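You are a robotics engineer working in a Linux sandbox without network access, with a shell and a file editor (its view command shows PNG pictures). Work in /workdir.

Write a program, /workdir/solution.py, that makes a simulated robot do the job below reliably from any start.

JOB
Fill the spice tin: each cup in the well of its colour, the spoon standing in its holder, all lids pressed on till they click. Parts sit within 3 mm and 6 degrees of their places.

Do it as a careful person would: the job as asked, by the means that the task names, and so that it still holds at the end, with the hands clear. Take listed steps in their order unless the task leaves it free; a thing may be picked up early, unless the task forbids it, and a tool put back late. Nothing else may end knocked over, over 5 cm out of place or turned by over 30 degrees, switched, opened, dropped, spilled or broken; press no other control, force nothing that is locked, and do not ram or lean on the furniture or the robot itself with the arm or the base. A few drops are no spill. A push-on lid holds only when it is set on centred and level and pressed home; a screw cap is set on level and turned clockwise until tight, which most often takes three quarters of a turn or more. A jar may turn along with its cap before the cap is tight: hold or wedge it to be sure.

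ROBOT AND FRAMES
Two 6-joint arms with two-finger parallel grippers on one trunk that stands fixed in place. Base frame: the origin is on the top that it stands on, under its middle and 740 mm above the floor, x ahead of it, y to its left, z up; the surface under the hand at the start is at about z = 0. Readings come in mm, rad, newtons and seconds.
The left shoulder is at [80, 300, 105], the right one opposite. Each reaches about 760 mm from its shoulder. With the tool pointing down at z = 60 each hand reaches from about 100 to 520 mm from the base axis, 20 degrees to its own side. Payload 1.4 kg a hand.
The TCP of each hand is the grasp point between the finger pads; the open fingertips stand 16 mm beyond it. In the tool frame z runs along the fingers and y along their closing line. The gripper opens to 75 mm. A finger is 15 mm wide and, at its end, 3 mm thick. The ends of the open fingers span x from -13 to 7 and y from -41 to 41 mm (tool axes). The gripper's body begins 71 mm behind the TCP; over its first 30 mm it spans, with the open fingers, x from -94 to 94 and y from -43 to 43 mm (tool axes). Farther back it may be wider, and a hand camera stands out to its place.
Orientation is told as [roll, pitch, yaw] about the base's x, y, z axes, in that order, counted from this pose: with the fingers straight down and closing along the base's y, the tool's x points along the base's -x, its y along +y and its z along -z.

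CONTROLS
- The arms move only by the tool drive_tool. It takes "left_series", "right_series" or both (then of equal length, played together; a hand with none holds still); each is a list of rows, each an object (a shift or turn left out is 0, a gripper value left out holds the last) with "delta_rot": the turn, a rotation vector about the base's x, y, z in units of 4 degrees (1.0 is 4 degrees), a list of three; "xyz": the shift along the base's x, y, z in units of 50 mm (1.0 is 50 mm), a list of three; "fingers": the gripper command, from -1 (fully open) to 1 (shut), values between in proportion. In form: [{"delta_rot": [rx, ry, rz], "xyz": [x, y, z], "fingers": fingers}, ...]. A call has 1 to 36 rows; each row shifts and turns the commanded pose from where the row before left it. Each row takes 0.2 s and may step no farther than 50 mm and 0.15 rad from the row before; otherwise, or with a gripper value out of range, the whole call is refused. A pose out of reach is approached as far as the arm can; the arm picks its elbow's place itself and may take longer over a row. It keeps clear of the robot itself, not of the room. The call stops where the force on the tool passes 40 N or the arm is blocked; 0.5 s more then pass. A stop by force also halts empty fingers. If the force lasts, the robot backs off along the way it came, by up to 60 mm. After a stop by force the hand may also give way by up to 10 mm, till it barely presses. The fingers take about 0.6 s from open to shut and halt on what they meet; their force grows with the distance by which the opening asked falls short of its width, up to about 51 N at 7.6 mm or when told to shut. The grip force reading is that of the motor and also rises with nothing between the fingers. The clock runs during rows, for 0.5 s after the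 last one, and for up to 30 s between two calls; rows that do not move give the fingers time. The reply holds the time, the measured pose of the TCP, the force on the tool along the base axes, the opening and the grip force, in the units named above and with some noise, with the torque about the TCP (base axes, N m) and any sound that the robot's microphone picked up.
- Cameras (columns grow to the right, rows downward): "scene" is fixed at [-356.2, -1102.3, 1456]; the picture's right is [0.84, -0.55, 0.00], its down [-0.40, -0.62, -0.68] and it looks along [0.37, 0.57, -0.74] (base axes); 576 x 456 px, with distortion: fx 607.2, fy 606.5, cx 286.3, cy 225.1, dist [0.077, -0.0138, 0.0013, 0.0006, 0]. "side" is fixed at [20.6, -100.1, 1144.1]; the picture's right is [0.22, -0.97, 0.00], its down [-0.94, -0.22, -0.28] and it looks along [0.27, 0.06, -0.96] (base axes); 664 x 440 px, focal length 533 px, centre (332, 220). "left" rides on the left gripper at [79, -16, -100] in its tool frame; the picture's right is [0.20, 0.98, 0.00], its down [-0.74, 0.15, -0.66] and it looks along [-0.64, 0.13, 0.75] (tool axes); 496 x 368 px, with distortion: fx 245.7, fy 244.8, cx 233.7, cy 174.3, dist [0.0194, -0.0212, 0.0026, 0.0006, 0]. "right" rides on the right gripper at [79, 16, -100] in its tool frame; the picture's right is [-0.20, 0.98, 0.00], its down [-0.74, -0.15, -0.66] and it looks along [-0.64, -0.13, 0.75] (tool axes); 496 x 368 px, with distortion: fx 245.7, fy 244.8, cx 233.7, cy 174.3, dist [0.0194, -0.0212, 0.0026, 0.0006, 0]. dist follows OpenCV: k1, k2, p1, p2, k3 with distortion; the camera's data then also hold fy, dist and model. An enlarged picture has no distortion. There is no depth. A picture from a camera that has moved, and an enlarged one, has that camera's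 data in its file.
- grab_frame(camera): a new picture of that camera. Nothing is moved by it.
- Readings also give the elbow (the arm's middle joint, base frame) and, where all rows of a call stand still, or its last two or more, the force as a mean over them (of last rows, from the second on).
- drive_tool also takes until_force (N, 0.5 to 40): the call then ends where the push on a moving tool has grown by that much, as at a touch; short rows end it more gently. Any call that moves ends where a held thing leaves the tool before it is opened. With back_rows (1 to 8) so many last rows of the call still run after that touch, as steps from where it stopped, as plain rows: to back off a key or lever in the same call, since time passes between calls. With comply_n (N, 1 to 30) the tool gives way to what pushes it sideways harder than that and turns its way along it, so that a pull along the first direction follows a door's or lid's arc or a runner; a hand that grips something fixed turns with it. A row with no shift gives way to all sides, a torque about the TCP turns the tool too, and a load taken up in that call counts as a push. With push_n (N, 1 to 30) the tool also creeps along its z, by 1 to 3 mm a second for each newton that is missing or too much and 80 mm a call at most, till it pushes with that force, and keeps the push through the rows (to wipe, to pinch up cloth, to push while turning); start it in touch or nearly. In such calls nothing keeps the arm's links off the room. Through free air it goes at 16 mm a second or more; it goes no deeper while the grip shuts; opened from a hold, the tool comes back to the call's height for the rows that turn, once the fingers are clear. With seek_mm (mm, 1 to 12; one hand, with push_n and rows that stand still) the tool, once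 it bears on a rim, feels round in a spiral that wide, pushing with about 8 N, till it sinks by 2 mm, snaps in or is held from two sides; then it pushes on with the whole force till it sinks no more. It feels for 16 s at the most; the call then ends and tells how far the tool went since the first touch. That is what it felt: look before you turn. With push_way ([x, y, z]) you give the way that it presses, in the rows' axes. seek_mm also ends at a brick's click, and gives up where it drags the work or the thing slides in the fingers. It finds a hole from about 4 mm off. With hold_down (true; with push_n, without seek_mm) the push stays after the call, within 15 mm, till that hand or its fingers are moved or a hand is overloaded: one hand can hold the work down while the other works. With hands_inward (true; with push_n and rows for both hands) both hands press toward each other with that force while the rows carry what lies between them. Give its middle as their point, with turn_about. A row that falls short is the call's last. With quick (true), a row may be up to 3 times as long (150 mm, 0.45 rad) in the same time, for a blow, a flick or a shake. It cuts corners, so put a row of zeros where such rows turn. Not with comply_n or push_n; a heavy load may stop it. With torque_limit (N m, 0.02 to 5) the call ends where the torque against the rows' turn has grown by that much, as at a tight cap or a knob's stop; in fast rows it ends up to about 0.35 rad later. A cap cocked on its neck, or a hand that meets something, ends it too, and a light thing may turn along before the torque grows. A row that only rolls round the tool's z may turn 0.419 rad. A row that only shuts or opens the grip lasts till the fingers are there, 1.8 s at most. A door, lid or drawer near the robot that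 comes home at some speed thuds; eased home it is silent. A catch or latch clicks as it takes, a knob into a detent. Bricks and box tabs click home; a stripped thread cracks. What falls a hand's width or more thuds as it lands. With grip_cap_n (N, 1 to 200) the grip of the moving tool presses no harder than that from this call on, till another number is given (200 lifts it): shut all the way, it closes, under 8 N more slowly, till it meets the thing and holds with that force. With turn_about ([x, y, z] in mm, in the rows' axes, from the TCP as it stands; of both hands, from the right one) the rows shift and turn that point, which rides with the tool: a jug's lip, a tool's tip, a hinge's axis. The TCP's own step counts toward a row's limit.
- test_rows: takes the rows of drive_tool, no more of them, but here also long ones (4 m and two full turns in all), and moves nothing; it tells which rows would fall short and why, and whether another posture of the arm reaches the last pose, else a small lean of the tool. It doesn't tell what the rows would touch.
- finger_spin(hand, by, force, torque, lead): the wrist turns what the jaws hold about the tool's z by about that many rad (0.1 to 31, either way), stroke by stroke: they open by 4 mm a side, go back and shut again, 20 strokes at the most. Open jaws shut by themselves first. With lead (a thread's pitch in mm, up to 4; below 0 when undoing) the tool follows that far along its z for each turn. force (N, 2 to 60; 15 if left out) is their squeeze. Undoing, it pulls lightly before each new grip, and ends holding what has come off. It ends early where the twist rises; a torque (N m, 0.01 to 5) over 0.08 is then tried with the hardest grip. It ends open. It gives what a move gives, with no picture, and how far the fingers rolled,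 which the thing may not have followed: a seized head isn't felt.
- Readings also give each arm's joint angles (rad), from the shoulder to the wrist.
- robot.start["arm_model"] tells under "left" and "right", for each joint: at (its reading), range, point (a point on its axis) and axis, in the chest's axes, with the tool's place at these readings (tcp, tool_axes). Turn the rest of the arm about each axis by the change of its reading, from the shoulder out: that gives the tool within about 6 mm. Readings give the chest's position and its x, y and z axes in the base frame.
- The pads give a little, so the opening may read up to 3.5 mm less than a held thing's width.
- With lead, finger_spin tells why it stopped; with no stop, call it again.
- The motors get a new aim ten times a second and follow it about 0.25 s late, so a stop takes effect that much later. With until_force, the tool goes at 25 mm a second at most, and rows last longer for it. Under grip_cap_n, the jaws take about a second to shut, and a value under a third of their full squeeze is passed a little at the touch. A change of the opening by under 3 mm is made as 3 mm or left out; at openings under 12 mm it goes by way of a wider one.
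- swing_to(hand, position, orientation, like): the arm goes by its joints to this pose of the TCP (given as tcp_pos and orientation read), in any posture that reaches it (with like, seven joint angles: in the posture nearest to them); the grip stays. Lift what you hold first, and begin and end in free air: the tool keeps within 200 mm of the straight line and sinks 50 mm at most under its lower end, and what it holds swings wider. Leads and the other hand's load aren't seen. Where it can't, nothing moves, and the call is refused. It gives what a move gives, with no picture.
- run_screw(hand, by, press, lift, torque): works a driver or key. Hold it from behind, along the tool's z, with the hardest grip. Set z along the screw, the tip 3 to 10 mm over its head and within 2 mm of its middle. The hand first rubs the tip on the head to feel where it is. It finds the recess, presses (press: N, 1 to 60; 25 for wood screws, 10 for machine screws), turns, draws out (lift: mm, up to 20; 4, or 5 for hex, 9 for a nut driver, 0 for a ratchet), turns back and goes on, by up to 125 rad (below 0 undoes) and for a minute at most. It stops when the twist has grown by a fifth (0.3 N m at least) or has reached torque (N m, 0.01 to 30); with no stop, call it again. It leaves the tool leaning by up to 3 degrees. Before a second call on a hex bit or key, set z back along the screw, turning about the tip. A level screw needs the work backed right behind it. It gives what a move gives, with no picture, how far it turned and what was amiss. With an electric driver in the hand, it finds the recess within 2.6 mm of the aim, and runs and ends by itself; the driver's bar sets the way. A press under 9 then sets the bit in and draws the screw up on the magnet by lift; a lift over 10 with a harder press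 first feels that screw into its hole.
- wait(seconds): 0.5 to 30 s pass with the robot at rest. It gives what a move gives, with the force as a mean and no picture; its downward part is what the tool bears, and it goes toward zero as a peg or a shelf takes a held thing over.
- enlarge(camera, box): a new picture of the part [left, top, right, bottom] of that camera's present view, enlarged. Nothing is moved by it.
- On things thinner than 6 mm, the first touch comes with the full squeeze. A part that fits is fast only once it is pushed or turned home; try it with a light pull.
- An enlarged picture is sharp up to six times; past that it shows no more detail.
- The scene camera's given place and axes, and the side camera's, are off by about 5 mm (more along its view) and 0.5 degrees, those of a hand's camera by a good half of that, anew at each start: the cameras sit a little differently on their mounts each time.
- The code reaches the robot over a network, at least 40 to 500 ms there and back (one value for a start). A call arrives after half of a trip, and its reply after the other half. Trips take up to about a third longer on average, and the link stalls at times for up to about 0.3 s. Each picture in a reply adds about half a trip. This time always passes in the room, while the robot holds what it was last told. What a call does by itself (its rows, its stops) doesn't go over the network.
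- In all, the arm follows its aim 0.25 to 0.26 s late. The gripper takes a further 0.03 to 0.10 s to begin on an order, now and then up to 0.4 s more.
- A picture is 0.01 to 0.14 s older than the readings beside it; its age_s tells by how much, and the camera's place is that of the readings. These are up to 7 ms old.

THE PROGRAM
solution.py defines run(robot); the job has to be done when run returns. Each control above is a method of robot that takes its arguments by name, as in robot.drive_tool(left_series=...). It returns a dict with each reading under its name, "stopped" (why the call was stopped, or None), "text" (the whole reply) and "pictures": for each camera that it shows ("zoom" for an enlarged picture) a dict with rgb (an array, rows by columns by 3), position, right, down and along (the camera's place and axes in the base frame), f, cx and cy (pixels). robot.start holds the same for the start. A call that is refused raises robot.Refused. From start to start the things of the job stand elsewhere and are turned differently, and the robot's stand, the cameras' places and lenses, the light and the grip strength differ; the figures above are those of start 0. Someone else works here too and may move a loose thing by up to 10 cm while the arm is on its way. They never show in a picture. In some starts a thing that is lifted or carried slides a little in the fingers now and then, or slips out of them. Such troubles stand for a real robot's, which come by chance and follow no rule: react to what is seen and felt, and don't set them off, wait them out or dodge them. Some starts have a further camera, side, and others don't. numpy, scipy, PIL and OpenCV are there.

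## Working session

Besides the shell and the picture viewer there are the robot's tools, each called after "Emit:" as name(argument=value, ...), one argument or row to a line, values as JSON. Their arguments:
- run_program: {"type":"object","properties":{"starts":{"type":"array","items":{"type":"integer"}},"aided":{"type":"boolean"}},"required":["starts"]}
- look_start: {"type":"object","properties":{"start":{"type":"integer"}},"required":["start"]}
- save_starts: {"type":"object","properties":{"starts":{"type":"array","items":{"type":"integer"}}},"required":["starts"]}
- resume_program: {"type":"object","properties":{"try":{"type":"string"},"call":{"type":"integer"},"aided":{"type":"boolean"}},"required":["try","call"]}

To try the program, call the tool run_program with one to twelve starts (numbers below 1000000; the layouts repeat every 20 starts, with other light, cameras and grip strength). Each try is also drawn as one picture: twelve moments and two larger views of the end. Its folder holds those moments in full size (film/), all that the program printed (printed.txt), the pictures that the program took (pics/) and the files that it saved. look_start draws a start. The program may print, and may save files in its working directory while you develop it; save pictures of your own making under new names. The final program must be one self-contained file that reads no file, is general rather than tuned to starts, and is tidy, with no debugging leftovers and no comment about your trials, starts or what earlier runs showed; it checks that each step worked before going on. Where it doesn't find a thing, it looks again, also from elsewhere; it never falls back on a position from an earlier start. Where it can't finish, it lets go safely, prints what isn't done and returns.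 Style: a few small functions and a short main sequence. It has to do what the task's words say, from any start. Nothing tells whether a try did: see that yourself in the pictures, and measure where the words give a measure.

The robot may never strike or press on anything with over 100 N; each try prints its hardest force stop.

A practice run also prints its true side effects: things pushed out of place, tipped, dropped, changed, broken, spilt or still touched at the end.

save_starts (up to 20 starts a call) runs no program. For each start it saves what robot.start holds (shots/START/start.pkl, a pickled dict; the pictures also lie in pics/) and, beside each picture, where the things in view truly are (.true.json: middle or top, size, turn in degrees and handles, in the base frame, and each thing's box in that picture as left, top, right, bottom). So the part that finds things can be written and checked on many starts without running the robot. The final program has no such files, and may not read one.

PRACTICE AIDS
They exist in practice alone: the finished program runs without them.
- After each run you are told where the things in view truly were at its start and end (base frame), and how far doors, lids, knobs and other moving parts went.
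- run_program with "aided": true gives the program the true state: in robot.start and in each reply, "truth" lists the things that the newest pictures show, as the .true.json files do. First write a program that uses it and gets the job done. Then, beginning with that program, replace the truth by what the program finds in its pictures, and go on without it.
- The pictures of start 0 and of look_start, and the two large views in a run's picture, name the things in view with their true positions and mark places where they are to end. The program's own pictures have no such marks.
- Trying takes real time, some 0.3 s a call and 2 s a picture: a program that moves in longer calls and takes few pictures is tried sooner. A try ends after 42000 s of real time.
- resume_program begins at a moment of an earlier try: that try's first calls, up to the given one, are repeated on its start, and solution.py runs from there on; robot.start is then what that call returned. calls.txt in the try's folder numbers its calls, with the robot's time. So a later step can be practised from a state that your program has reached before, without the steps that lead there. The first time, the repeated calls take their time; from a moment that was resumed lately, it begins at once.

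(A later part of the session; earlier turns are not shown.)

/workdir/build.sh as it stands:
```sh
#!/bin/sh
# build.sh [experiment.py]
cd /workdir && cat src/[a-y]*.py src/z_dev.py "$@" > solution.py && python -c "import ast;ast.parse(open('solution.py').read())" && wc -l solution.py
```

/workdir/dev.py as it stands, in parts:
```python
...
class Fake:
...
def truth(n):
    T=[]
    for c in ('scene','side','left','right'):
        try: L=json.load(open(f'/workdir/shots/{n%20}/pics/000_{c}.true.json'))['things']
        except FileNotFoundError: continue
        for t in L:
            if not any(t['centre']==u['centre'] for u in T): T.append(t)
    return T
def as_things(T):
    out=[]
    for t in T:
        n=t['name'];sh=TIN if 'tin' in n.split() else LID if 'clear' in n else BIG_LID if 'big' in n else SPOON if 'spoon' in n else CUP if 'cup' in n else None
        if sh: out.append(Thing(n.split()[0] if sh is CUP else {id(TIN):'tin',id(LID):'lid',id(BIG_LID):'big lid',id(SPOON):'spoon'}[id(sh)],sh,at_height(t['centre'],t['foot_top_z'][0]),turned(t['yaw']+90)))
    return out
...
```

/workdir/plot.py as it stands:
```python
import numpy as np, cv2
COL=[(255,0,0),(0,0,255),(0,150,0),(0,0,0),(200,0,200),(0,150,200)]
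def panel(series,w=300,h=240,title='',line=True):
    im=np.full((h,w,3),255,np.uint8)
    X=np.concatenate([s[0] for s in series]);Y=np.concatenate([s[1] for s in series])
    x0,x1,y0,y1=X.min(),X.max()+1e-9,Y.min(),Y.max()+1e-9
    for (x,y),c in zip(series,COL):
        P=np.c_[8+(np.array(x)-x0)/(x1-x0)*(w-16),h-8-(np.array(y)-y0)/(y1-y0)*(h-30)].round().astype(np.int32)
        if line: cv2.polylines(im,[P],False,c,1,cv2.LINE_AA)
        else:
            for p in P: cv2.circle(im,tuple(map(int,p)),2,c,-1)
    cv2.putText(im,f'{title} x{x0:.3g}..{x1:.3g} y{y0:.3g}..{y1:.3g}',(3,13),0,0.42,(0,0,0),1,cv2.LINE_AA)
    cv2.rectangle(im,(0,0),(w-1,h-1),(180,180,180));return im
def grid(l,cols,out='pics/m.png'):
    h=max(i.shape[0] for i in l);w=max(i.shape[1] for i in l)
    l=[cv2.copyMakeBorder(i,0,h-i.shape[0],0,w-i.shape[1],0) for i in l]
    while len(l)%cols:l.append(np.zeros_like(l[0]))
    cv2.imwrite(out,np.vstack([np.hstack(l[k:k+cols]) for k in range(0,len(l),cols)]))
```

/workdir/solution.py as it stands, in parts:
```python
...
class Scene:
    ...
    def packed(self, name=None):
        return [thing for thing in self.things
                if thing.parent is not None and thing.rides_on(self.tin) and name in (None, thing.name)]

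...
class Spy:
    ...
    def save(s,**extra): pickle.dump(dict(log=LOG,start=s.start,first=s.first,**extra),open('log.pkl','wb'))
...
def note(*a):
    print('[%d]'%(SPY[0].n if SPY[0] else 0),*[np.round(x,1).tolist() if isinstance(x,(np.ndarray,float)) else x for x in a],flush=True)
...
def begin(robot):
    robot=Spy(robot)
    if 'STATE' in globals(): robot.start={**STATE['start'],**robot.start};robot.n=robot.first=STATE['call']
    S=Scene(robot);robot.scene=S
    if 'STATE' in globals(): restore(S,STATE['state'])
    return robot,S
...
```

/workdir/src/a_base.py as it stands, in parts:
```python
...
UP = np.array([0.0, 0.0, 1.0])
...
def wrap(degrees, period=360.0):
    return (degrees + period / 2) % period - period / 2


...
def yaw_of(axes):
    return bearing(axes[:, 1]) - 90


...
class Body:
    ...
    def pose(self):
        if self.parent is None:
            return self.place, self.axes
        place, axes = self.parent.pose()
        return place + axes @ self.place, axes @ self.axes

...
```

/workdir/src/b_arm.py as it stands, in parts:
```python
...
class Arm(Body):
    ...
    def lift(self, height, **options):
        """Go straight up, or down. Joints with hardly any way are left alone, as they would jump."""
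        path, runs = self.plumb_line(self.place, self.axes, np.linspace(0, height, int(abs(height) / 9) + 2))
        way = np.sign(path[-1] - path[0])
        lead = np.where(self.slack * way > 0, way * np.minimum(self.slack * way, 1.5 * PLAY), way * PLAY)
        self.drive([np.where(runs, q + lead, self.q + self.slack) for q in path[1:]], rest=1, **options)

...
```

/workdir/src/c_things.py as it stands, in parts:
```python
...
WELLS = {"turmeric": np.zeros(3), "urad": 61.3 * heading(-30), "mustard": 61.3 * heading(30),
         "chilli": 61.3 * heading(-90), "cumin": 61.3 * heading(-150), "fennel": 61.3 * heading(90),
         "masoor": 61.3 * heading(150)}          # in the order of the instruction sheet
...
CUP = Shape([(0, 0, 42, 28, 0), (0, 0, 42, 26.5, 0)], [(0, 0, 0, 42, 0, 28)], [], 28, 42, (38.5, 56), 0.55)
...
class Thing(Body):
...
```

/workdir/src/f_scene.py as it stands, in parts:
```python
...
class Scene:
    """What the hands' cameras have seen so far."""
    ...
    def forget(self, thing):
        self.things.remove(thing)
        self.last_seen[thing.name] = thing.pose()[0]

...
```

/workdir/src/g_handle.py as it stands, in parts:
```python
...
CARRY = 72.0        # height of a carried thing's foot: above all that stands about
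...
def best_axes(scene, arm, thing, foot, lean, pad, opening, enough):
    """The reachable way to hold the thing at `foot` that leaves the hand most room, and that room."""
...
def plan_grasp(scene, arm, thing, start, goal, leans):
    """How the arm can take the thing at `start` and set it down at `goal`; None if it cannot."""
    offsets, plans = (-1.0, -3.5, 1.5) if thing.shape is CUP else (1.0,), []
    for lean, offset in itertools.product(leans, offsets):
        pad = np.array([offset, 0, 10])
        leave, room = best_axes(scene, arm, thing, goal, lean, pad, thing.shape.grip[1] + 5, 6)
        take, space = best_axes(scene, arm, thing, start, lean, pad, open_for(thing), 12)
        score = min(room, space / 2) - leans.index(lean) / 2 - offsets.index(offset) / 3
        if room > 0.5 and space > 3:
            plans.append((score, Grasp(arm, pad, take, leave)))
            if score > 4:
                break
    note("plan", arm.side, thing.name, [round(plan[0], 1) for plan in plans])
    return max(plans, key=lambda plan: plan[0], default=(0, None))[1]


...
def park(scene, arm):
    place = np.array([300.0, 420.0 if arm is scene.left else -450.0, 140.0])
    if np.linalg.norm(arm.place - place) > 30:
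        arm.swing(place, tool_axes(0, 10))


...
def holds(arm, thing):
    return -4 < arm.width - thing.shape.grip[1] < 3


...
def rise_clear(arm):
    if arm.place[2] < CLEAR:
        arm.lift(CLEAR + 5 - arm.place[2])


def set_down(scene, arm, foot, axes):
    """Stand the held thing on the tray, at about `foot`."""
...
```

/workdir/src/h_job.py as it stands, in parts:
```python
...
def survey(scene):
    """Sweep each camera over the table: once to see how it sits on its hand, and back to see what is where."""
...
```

```bash
cd /workdir && cat > tt.py <<'E'
from dev import *
import dev;dev.note=lambda *a:None
for order in (('cumin','fennel','masoor'),('cumin','masoor','fennel'),('masoor','fennel','cumin')):
  print(order)
  for n in (0,1,4,6,10,11,13,14,19):
    st=pickle.load(open(f'shots/{n}/start.pkl','rb'));S=Scene(Fake(st));tin=[t for t in as_things(truth(n)) if t.name=='tin'][0];S.things=[tin];S.tin=tin;out=[]
    for w in ('turmeric','urad','mustard','chilli')+order:
        t=Thing(w,CUP,WELLS[w]+UP*4,parent=tin);goal=t.pose()[0]
        if w in order:
            r=[]
            for lean in (10,15,20,25,30): r.append(max(best_axes(S,S.right,t,goal,lean,np.array([o,0,10]),61,8)[1] for o in(-1,-3.5,1.5)))
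            out.append(w[:3]+' '+' '.join('%.1f'%x if x>-9 else '-' for x in r))
        S.things.append(t)
    print('  ',n,' | '.join(out))
E
python tt.py
```

```text
('cumin', 'fennel', 'masoor')
   0 cum 6.7 7.3 7.0 6.3 6.6 | fen 6.5 7.2 7.7 7.9 8.0 | mas 1.7 2.0 2.6 3.2 3.8
   1 cum 6.7 7.3 7.0 6.3 6.6 | fen 6.8 7.5 7.6 8.0 8.0 | mas 1.3 1.7 2.3 2.9 3.5
   4 cum 6.9 7.0 7.2 6.0 6.3 | fen 7.2 7.2 7.5 7.6 6.8 | mas 1.8 2.1 2.7 3.3 4.0
   6 cum 6.9 7.5 6.9 6.6 6.4 | fen 6.9 7.5 6.9 6.5 6.4 | mas 1.2 1.6 2.2 2.8 3.3
   10 cum 6.8 6.7 7.3 6.1 6.1 | fen 7.4 7.3 6.5 7.1 6.1 | mas 1.2 1.6 2.2 2.8 3.3
   11 cum 7.4 7.3 6.5 7.1 6.1 | fen 5.3 7.0 7.7 8.0 7.9 | mas -0.2 1.4 2.0 2.7 3.1
   13 cum 7.3 7.2 6.6 7.1 6.2 | fen 7.2 7.3 7.3 7.7 8.0 | mas 0.9 1.3 1.8 2.5 3.0
   14 cum 7.2 7.1 6.7 6.7 6.0 | fen 6.4 6.8 7.6 7.8 7.7 | mas -0.1 1.2 1.9 2.5 2.9
   19 cum 6.7 7.3 7.0 6.3 6.6 | fen 6.6 7.3 7.8 7.9 8.0 | mas 1.3 1.7 2.2 2.9 3.4
('cumin', 'masoor', 'fennel')
   0 cum 6.7 7.3 7.0 6.3 6.6 | mas 7.2 7.1 7.7 7.5 7.6 | fen 2.0 1.4 0.9 0.6 0.6
   1 cum 6.7 7.3 7.0 6.3 6.6 | mas 6.9 6.9 7.3 6.0 7.0 | fen 1.8 1.1 0.7 0.7 0.5
   4 cum 6.9 7.0 7.2 6.0 6.3 | mas 7.1 7.0 6.9 6.5 5.9 | fen 1.5 0.7 1.0 1.0 0.3
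   6 cum 6.9 7.5 6.9 6.6 6.4 | mas 6.9 7.1 7.1 6.1 6.4 | fen 1.5 0.7 0.9 0.8 1.2
   10 cum 6.8 6.7 7.3 6.1 6.1 | mas 6.9 7.0 7.2 6.1 6.3 | fen 1.7 0.7 0.9 0.9 0.4
   11 cum 7.4 7.3 6.5 7.1 6.1 | mas 7.0 7.3 7.8 8.0 7.7 | fen 1.8 1.2 0.6 0.3 0.4
   13 cum 7.3 7.2 6.6 7.1 6.2 | mas 6.9 7.5 6.9 6.5 6.4 | fen 2.2 1.5 0.5 0.5 0.6
   14 cum 7.2 7.1 6.7 6.7 6.0 | mas 7.0 7.5 7.2 8.0 7.8 | fen 1.7 1.0 0.5 0.4 0.3
   19 cum 6.7 7.3 7.0 6.3 6.6 | mas 6.8 7.5 7.3 8.0 8.0 | fen 1.9 1.3 0.8 0.6 0.6
('masoor', 'fennel', 'cumin')
   0 mas 8.0 8.0 8.0 8.0 8.0 | fen 2.0 1.4 0.9 0.6 0.6 | cum 1.1 1.5 2.1 2.7 3.2
   1 mas 8.0 8.0 8.0 8.0 8.0 | fen 1.8 1.1 0.7 0.7 0.5 | cum 1.1 1.5 2.1 2.7 3.2
   4 mas 8.0 8.0 8.0 8.0 8.0 | fen 1.5 0.7 1.0 1.0 0.3 | cum 1.2 1.6 2.2 2.8 3.4
   6 mas 8.0 8.0 8.0 8.0 8.0 | fen 1.5 0.7 0.9 0.8 1.2 | cum 0.9 1.3 1.9 2.6 3.0
   10 mas 8.0 8.0 8.0 8.0 8.0 | fen 1.7 0.7 0.9 0.9 0.4 | cum 1.4 1.8 2.3 3.0 3.5
   11 mas 8.0 8.0 8.0 8.0 8.0 | fen 1.8 1.2 0.6 0.3 0.4 | cum 1.2 1.6 2.2 2.9 3.4
   13 mas 8.0 8.0 8.0 8.0 8.0 | fen 2.2 1.5 0.5 0.5 0.6 | cum 1.2 1.5 2.1 2.8 3.3
   14 mas 8.0 8.0 8.0 8.0 8.0 | fen 1.7 1.0 0.5 0.4 0.3 | cum 1.6 2.0 2.5 3.2 3.8
   19 mas 8.0 8.0 8.0 8.0 8.0 | fen 1.9 1.3 0.8 0.6 0.6 | cum 1.1 1.5 2.1 2.7 3.2
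```

```bash
cd /workdir && cat > tt.py <<'E'
from dev import *
import dev;dev.note=lambda *a:None
order=('cumin','fennel','masoor')
for n in (0,6,11,14):
    st=pickle.load(open(f'shots/{n}/start.pkl','rb'));S=Scene(Fake(st));tin=[t for t in as_things(truth(n)) if t.name=='tin'][0];S.things=[tin];S.tin=tin;out=[]
    for w in ('turmeric','urad','mustard','chilli')+order:
        t=Thing(w,CUP,WELLS[w]+UP*4,parent=tin);goal=t.pose()[0]
        if w=='masoor':
            for o in(1.5,-1,-3.5,-6):
                r=[best_axes(S,S.right,t,goal,lean,np.array([o,0,10]),61,8) for lean in (10,15,20,25,30)]
                out.append('%g: '%o+' '.join('%.1f@%d'%(x[1],wrap(yaw_of(x[0])-yaw_of(tin.axes))) if x[1]>-9 else '-' for x in r))
        S.things.append(t)
    print('  ',n,' | '.join(out))
E
python tt.py
```

```text
   0 1.5: -0.3@30 -0.4@30 -0.4@30 -0.3@30 -0.0@36 | -1: -0.1@36 1.3@-29 2.0@-29 2.1@-29 2.2@-29 | -3.5: 1.7@-29 2.0@-29 2.6@-29 3.2@-29 3.8@-29 | -6: 3.5@-29 3.8@-29 4.0@-29 4.4@-29 4.8@-29
   6 1.5: -0.1@28 -0.0@28 -0.0@28 -0.0@28 0.3@-31 | -1: 0.4@-25 1.3@-31 1.6@-31 1.6@-31 1.8@-31 | -3.5: 1.2@-31 1.6@-31 2.2@-31 2.8@-31 3.3@-31 | -6: 3.0@-31 3.2@-31 3.5@-31 3.8@-31 4.2@-31
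   11 1.5: -0.2@27 -0.0@27 0.1@27 -0.3@33 -0.2@39 | -1: -0.2@39 1.3@-32 1.3@-32 1.4@-32 1.5@-32 | -3.5: -0.4@45 1.4@-32 2.0@-32 2.7@-32 3.1@-32 | -6: 2.7@-32 2.9@-32 3.2@-32 3.6@-32 4.0@-32
   14 1.5: -0.2@27 -0.1@27 0.1@27 -0.3@33 -0.1@39 | -1: -0.1@39 1.2@-26 1.2@-26 1.3@-26 1.4@-26 | -3.5: -0.5@39 1.2@-26 1.9@-26 2.5@-26 2.9@-26 | -6: 2.6@-26 2.8@-26 3.0@-26 3.4@-26 3.8@-26
```

```bash
cd /workdir && sed -i 's/(-1.0, -3.5, 1.5) if thing.shape is CUP/(-1.0, -3.5, -5.5, 1.5) if thing.shape is CUP/' src/g_handle.py && cat > src/m_main.py <<'E'
# ---------------------------------------------------------------- the job

def recover(scene):
    """After a trouble: put back what is still held, and raise the hands."""
    for arm in (scene.left, scene.right):
        try:
            rise_clear(arm)
            if arm.held and holds(arm, arm.held):
                arm.lift(max(CARRY - arm.held.pose()[0][2], 0))
                set_down(scene, arm, *arm.origin)
        except (Trouble, scene.robot.Refused) as trouble:
            print(f"While recovering: {trouble}")
        if arm.held:
            scene.forget(arm.held)
            arm.held = None


def persist(scene, label, step, *arguments):
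    """Do a step, trying again after troubles; tell whether it got done."""
    for _ in range(5):
        try:
            step(scene, *arguments)
            note("DONE", label)
            return True
        except (Trouble, scene.robot.Refused) as trouble:
            note(f"{label}: {trouble}")
            recover(scene)
    return False


def job_steps():
    return ([(f"the {name} cup", seat_cup, name) for name in WELLS]
            + [(f"the lid of the {name} cup", close_cup, name) for name in WELLS]
            + [("the big lid", close_tin)])


E
cat > x5.py <<'E'
def run(robot):
    robot,S=begin(robot)
    try:
        if 'STATE' not in globals(): survey(S)
        done=[t.name for t in S.packed()]+['lid of the '+t.parent.name for t in S.packed('lid')]
        for label,step,*a in job_steps():
            if label[4:].replace(' cup','') in done: continue
            if not persist(S,label,step,*a): break
        park(S,S.left);park(S,S.right)
    finally: robot.save()
E
./build.sh x5.py && python -m pyflakes solution.py; echo built
```

```text
1141 solution.py
built
python3.13: No module named pyflakes
```

Emit:
run_program(
  starts=[1],
  aided=true,
)

```text
start 1: the program ran to its end; ended at 1251 s after 813 calls; force stops 0; side effects: none; picture: runs/018_start1/film.png
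truly, at the start (base frame, mm): round spice tin middle [345.0, -199.0, 25.0], turned -89.0 degrees; little brass spoon middle [412.0, 263.0, 30.0], turned -89.0 degrees; mustard cup middle [207.0, -16.0, 25.0], turned -89.0 degrees; masoor cup middle [206.0, 76.0, 25.0], turned -89.0 degrees; turmeric cup middle [205.0, 168.0, 25.0], turned -89.0 degrees; fennel cup middle [203.0, 260.0, 25.0], turned -89.0 degrees; cumin cup middle [311.0, -14.0, 25.0], turned -89.0 degrees; chilli cup middle [310.0, 78.0, 25.0], turned -89.0 degrees; urad cup middle [309.0, 170.0, 25.0], turned -89.0 degrees; clear cup lid middle [307.0, 262.0, 16.0], turned -89.0 degrees; clear cup lid middle [415.0, -13.0, 16.0], turned -89.0 degrees; clear cup lid middle [414.0, 79.0, 16.0], turned -89.0 degrees; clear cup lid middle [413.0, 171.0, 16.0], turned -89.0 degrees; clear cup lid middle [197.0, -387.0, 16.0], turned -92.0 degrees; clear cup lid middle [301.0, -391.0, 16.0], turned -92.0 degrees; clear cup lid middle [405.0, -394.0, 16.0], turned -92.0 degrees
truly, at the end (base frame, mm): round spice tin middle [345.0, -199.0, 25.0], turned -89.0 degrees; little brass spoon middle [412.0, 263.0, 30.0], turned -89.0 degrees; mustard cup middle [397.0, -167.0, 25.0], turned -99.0 degrees; masoor cup middle [292.0, -170.0, 25.0], turned 174.0 degrees; turmeric cup middle [344.0, -200.0, 25.0], turned -143.0 degrees; fennel cup middle [344.0, -139.0, 25.0], turned -132.0 degrees; cumin cup middle [292.0, -232.0, 25.0], turned -122.0 degrees; chilli cup middle [347.0, -260.0, 25.0], turned -77.0 degrees; urad cup middle [398.0, -230.0, 25.0], turned 157.0 degrees; clear cup lid middle [292.0, -170.0, 53.0], turned -178.0 degrees; clear cup lid middle [347.0, -260.0, 53.0], turned -121.0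 degrees; clear cup lid middle [292.0, -232.0, 53.0], turned -176.0 degrees; clear cup lid middle [344.0, -139.0, 53.0], turned -170.0 degrees; clear cup lid middle [344.0, -200.0, 53.0], turned -13.0 degrees; clear cup lid middle [398.0, -230.0, 53.0], turned -59.0 degrees; clear cup lid middle [397.0, -167.0, 53.0], turned -57.0 degrees
0, 0), ('clear c', [-1.0, -1.0], 41.0, 0), ('clear c', [52.5, -30.9], 41.0, 0), ('clear c', [51.5, 30.1], 41.0, 0)]
[685] sunk [-0.4, -0.0, 1.1] [0.5, 0.0] [-0.5, 0.3, 6.4] [('clear c', [-52.5, 30.9], 41.0, 2), ('clear c', [0.9, -61.0], 41.0, 0), ('clear c', [-53.6, -32.1], 41.0, 0), ('clear c', [0.0, 60.0], 41.0, 0), ('clear c', [-1.0, -1.0], 41.0, 0), ('clear c', [52.5, -30.9], 41.0, 0), ('clear c', [51.5, 30.1], 41.0, 0)]
[688] REPLY None ["right joints allow a turn about the tool's z of: [2.094, -2.269]", 'heard: snap'] ['stopped', 'text', "right joints allow a turn about the tool's z of", 'heard', 'truth', 'pictures']
[688] press 10 [0.3, 0.8, 19.2] [293.1, -169.8, 66.8]
[692] seated lid True [-0.0, 0.4, 0.6] 2.2 [('clear c', [-52.5, 29.9], 41.0, 0), ('clear c', [0.9, -61.0], 41.0, 0), ('clear c', [-53.6, -32.1], 41.0, 0), ('clear c', [0.0, 60.0], 41.0, 0), ('clear c', [-1.0, -1.0], 41.0, 0), ('clear c', [52.5, -30.9], 41.0, 0), ('clear c', [51.5, 30.1], 41.0, 0)]
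[692] DONE the lid of the masoor cup
[692] plan right big lid [6.0]
[696] the big lid: the big lid is not where it was
[699] search big lid [250.0, -570.0, 135.0] ['big lid']
[699] plan right big lid [6.0]
[704] over big lid [-0.8, -0.2, 20.3]
[705] down [-2.1, -0.3, -0.3]
[708] gripped 24.6 [-1.4, -0.2, 0.1] [-0.1, -0.1, 0.0]
[710] lifted [-0.6, -0.0, -0.2] [-0.1, 0.1, 0.0]
[713] top [-3.1, 2.3, 28.9] [1.2, 0.2]
[722] settled [0.1, -1.3, 14.0]
[724] mouth [1.4, -0.9, 13.5] [0.2, 0.5] []
[726] settled [0.5, 0.0, 13.9]
[728] mouth [0.9, 0.2, 14.1] [-0.2, -0.0] []
[731] the big lid: the tin is not where it was
[738] plan right big lid [6.0]
[743] over big lid [1.4, 1.9, 20.6]
[744] down [1.3, 2.0, 0.2]
[747] gripped 24.6 [2.3, -0.0, 0.1] [-0.1, -0.1, 0.0]
[749] lifted [3.0, -0.0, -0.1] [-0.1, 0.0, 0.0]
[752] top [-2.5, 1.8, 31.7] [1.1, 0.1]
[759] settled [0.1, 0.4, 13.1]
[761] mouth [1.6, 0.7, 12.9] [-0.0, 0.0] []
[763] settled [0.6, 0.1, 13.8]
[765] mouth [0.6, 0.3, 14.0] [-0.0, 0.2] []
[768] the big lid: the tin is not where it was
[775] plan right big lid [6.0]
[780] over big lid [1.9, 1.0, 19.5]
[784] over big lid [1.3, -0.7, 20.0]
[785] down [1.3, -0.3, 1.0]
[788] gripped 24.6 [2.1, -0.1, 0.7] [-0.0, -0.1, 0.0]
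[790] lifted [2.4, -0.1, 0.6] [-0.1, 0.0, 0.0]
[793] top [-2.5, 0.1, 31.4] [1.1, 0.2]
[794] settled [0.4, 0.1, 12.3]
[796] the big lid: the tin is not where it was
[803] plan right big lid [6.0]
[808] over big lid [2.1, 2.4, 19.3]
[811] the big lid: the big lid is not where it was
```

```bash
cd /workdir && cut -c1-150 runs/018_start1/printed.txt | grep -v "plan \|REPLY\|settled" | sed -n 1,150p | cut -c1-135 | awk 'NR<=12 || /seated|mouth|press|not |search/' | sed "s/\[('.*//" | head -90
```

```text
[23] mount [6.0, -0.1, 1.6] [1.1, -1.6, 1.0] [-0.0, -0.0, 0.7]
[42] mount [-0.9, -1.0, 0.3] [0.8, 0.3, 0.9] [-0.0, 0.0, 2.9]
[42] survey 
[48] over turmeric [-0.7, -0.3, 9.8]
[49] down [0.3, -0.3, 1.5]
[52] gripped 55.2 [-0.3, -0.4, 1.0] [0.1, -0.3, -0.0]
[54] lifted [0.3, -0.0, 2.2] [0.0, -0.1, -0.0]
[57] top [-0.5, -4.4, 75.4] [0.4, 0.5]
[64] mouth [0.4, -2.8, 13.8] [-0.1, 0.2] 
[68] mouth [-0.5, -0.6, 13.3] [0.0, -0.0] 
[71] sunk [-1.1, -0.6, -0.1] [-0.0, 0.1] [-0.2, -0.5, 4.5] 
[75] seated turmeric True [-0.7, -0.4, -0.3] 0.6 
[88] search urad [290.0, 170.0, 135.0] ['masoor', 'chilli', 'urad', 'cumin', 'lid', 'lid', 'lid', 'spoon']
[105] the urad cup: the urad is not where it was
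[107] search urad [250.0, 30.0, 135.0] ['chilli', 'mustard', 'cumin', 'masoor', 'lid']
[110] search urad [260.0, 20.0, 135.0] ['masoor', 'chilli', 'cumin', 'urad', 'mustard', 'lid', 'lid']
[131] mouth [-0.4, -3.2, 13.6] [-1.1, -0.2] 
[137] mouth [-0.6, -0.7, 13.9] [-0.2, -0.1] 
[144] seated urad True [-0.3, -1.3, 0.5] 1.2 
[163] mouth [2.0, -0.4, 13.4] [-0.0, -0.3] 
[167] mouth [-0.1, 0.1, 14.0] [-0.1, -0.0] 
[174] seated mustard True [-0.4, 0.0, -0.2] 0.6 
[193] mouth [0.7, -1.2, 14.8] [0.2, -0.2] 
[201] mouth [-0.1, 1.1, 13.8] [-0.1, -0.0] 
[208] seated chilli True [1.4, 0.1, 0.2] 0.4 
[231] mouth [-1.2, -2.1, 13.3] [-1.2, -0.3] 
[235] mouth [0.1, -0.8, 12.9] [-0.2, 0.1] 
[242] seated cumin True [-0.4, -0.9, 0.3] 0.4 
[264] the fennel cup: the fennel is not where it was
[267] search fennel [240.0, -85.0, 135.0] ['tin', 'fennel', 'mustard', 'turmeric']
[284] mouth [0.8, -1.0, 12.5] [-0.0, -0.6] 
[291] seated fennel True [-0.3, -1.2, 0.5] 0.2 
[316] mouth [1.6, -1.1, 12.6] [-0.1, -0.7] 
[324] mouth [-0.2, 0.6, 14.2] [0.2, 0.4] 
[331] seated masoor True [0.1, 0.2, 0.9] 0.1 
[366] mouth [1.5, -0.6, 10.0] [-0.1, 0.0] 
[374] mouth [0.0, -0.8, 10.6] [-0.3, -0.4] 
[380] press 10 [0.6, 0.4, 19.1] [340.0, -202.1, 67.0]
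[384] seated lid True [-0.1, 0.0, 0.7] 2.0 
[417] mouth [1.3, -0.2, 11.1] [-0.7, -0.7] 
[425] mouth [-0.6, -0.7, 9.4] [-0.6, -0.4] 
[431] press 10 [0.1, -0.5, 17.8] [395.5, -231.2, 66.2]
[435] seated lid True [-0.1, 0.1, 0.4] 2.0 
[456] mouth [1.0, -0.0, 9.3] [-1.3, -0.5] 
[462] mouth [-0.3, 0.5, 9.4] [-1.3, -0.6] 
[468] press 10 [1.4, 0.0, 18.0] [394.9, -168.4, 65.9]
[472] seated lid True [0.5, 0.6, -0.9] 2.0 
[493] mouth [0.5, -1.7, 10.5] [0.3, 0.4] 
[497] mouth [0.2, 0.4, 9.4] [-0.1, -0.1] 
[503] press 10 [-0.1, 0.4, 20.0] [347.7, -260.6, 66.6]
[507] seated lid True [0.8, 0.6, -0.9] 1.9 
[509] the lid of the cumin cup: the lid is not where it was
```

```bash
cd /workdir && python show.py 018_start1 3 1.2 695 712 727 730 810 | cut -c1-300
```

```text
712 [ 341.8  -198.9   123.78] [ 1.09 -1.32  1.72] [ 0.   -0.    1.68] [('tin', [345.9, -200.8, -0.0]), ('masoor', [293.1, -170.9, 4.0]), ('cumin', [293.1, -232.8, 4.0]), ('mustard', [396.9, -170.1, 4.0]), ('lid', [347.9, -261.7, 41.0]), ('lid', [345.1, -139.9, 41.0]), ('lid', [397.5, -169.5, 41.0]),
727 [ 342.7  -201.9   109.07] [ 0.87 -1.14  1.71] [ 0.   -0.    1.57] [('tin', [344.2, -201.0, -0.0]), ('masoor', [292.3, -171.1, 4.0]), ('cumin', [292.3, -232.7, 4.0]), ('mustard', [395.6, -171.0, 4.0]), ('lid', [347.2, -261.6, 41.0]), ('lid', [344.2, -140.3, 41.0]), ('lid', [396.2, -170.4, 41.0]),
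730 [ 342.6  -201.6    94.86] [ 0.46 -0.85  1.72] [ 0.   -0.    1.26] [('masoor', [292.4, -171.1, 4.0]), ('cumin', [292.5, -232.6, 4.0]), ('lid', [347.3, -261.6, 41.0]), ('lid', [344.3, -140.7, 41.0]), ('lid', [396.0, -170.3, 41.0]), ('lid', [398.5, -230.6, 41.0]), ('lid', [344.7, -201.4, 41.0]), ('
```

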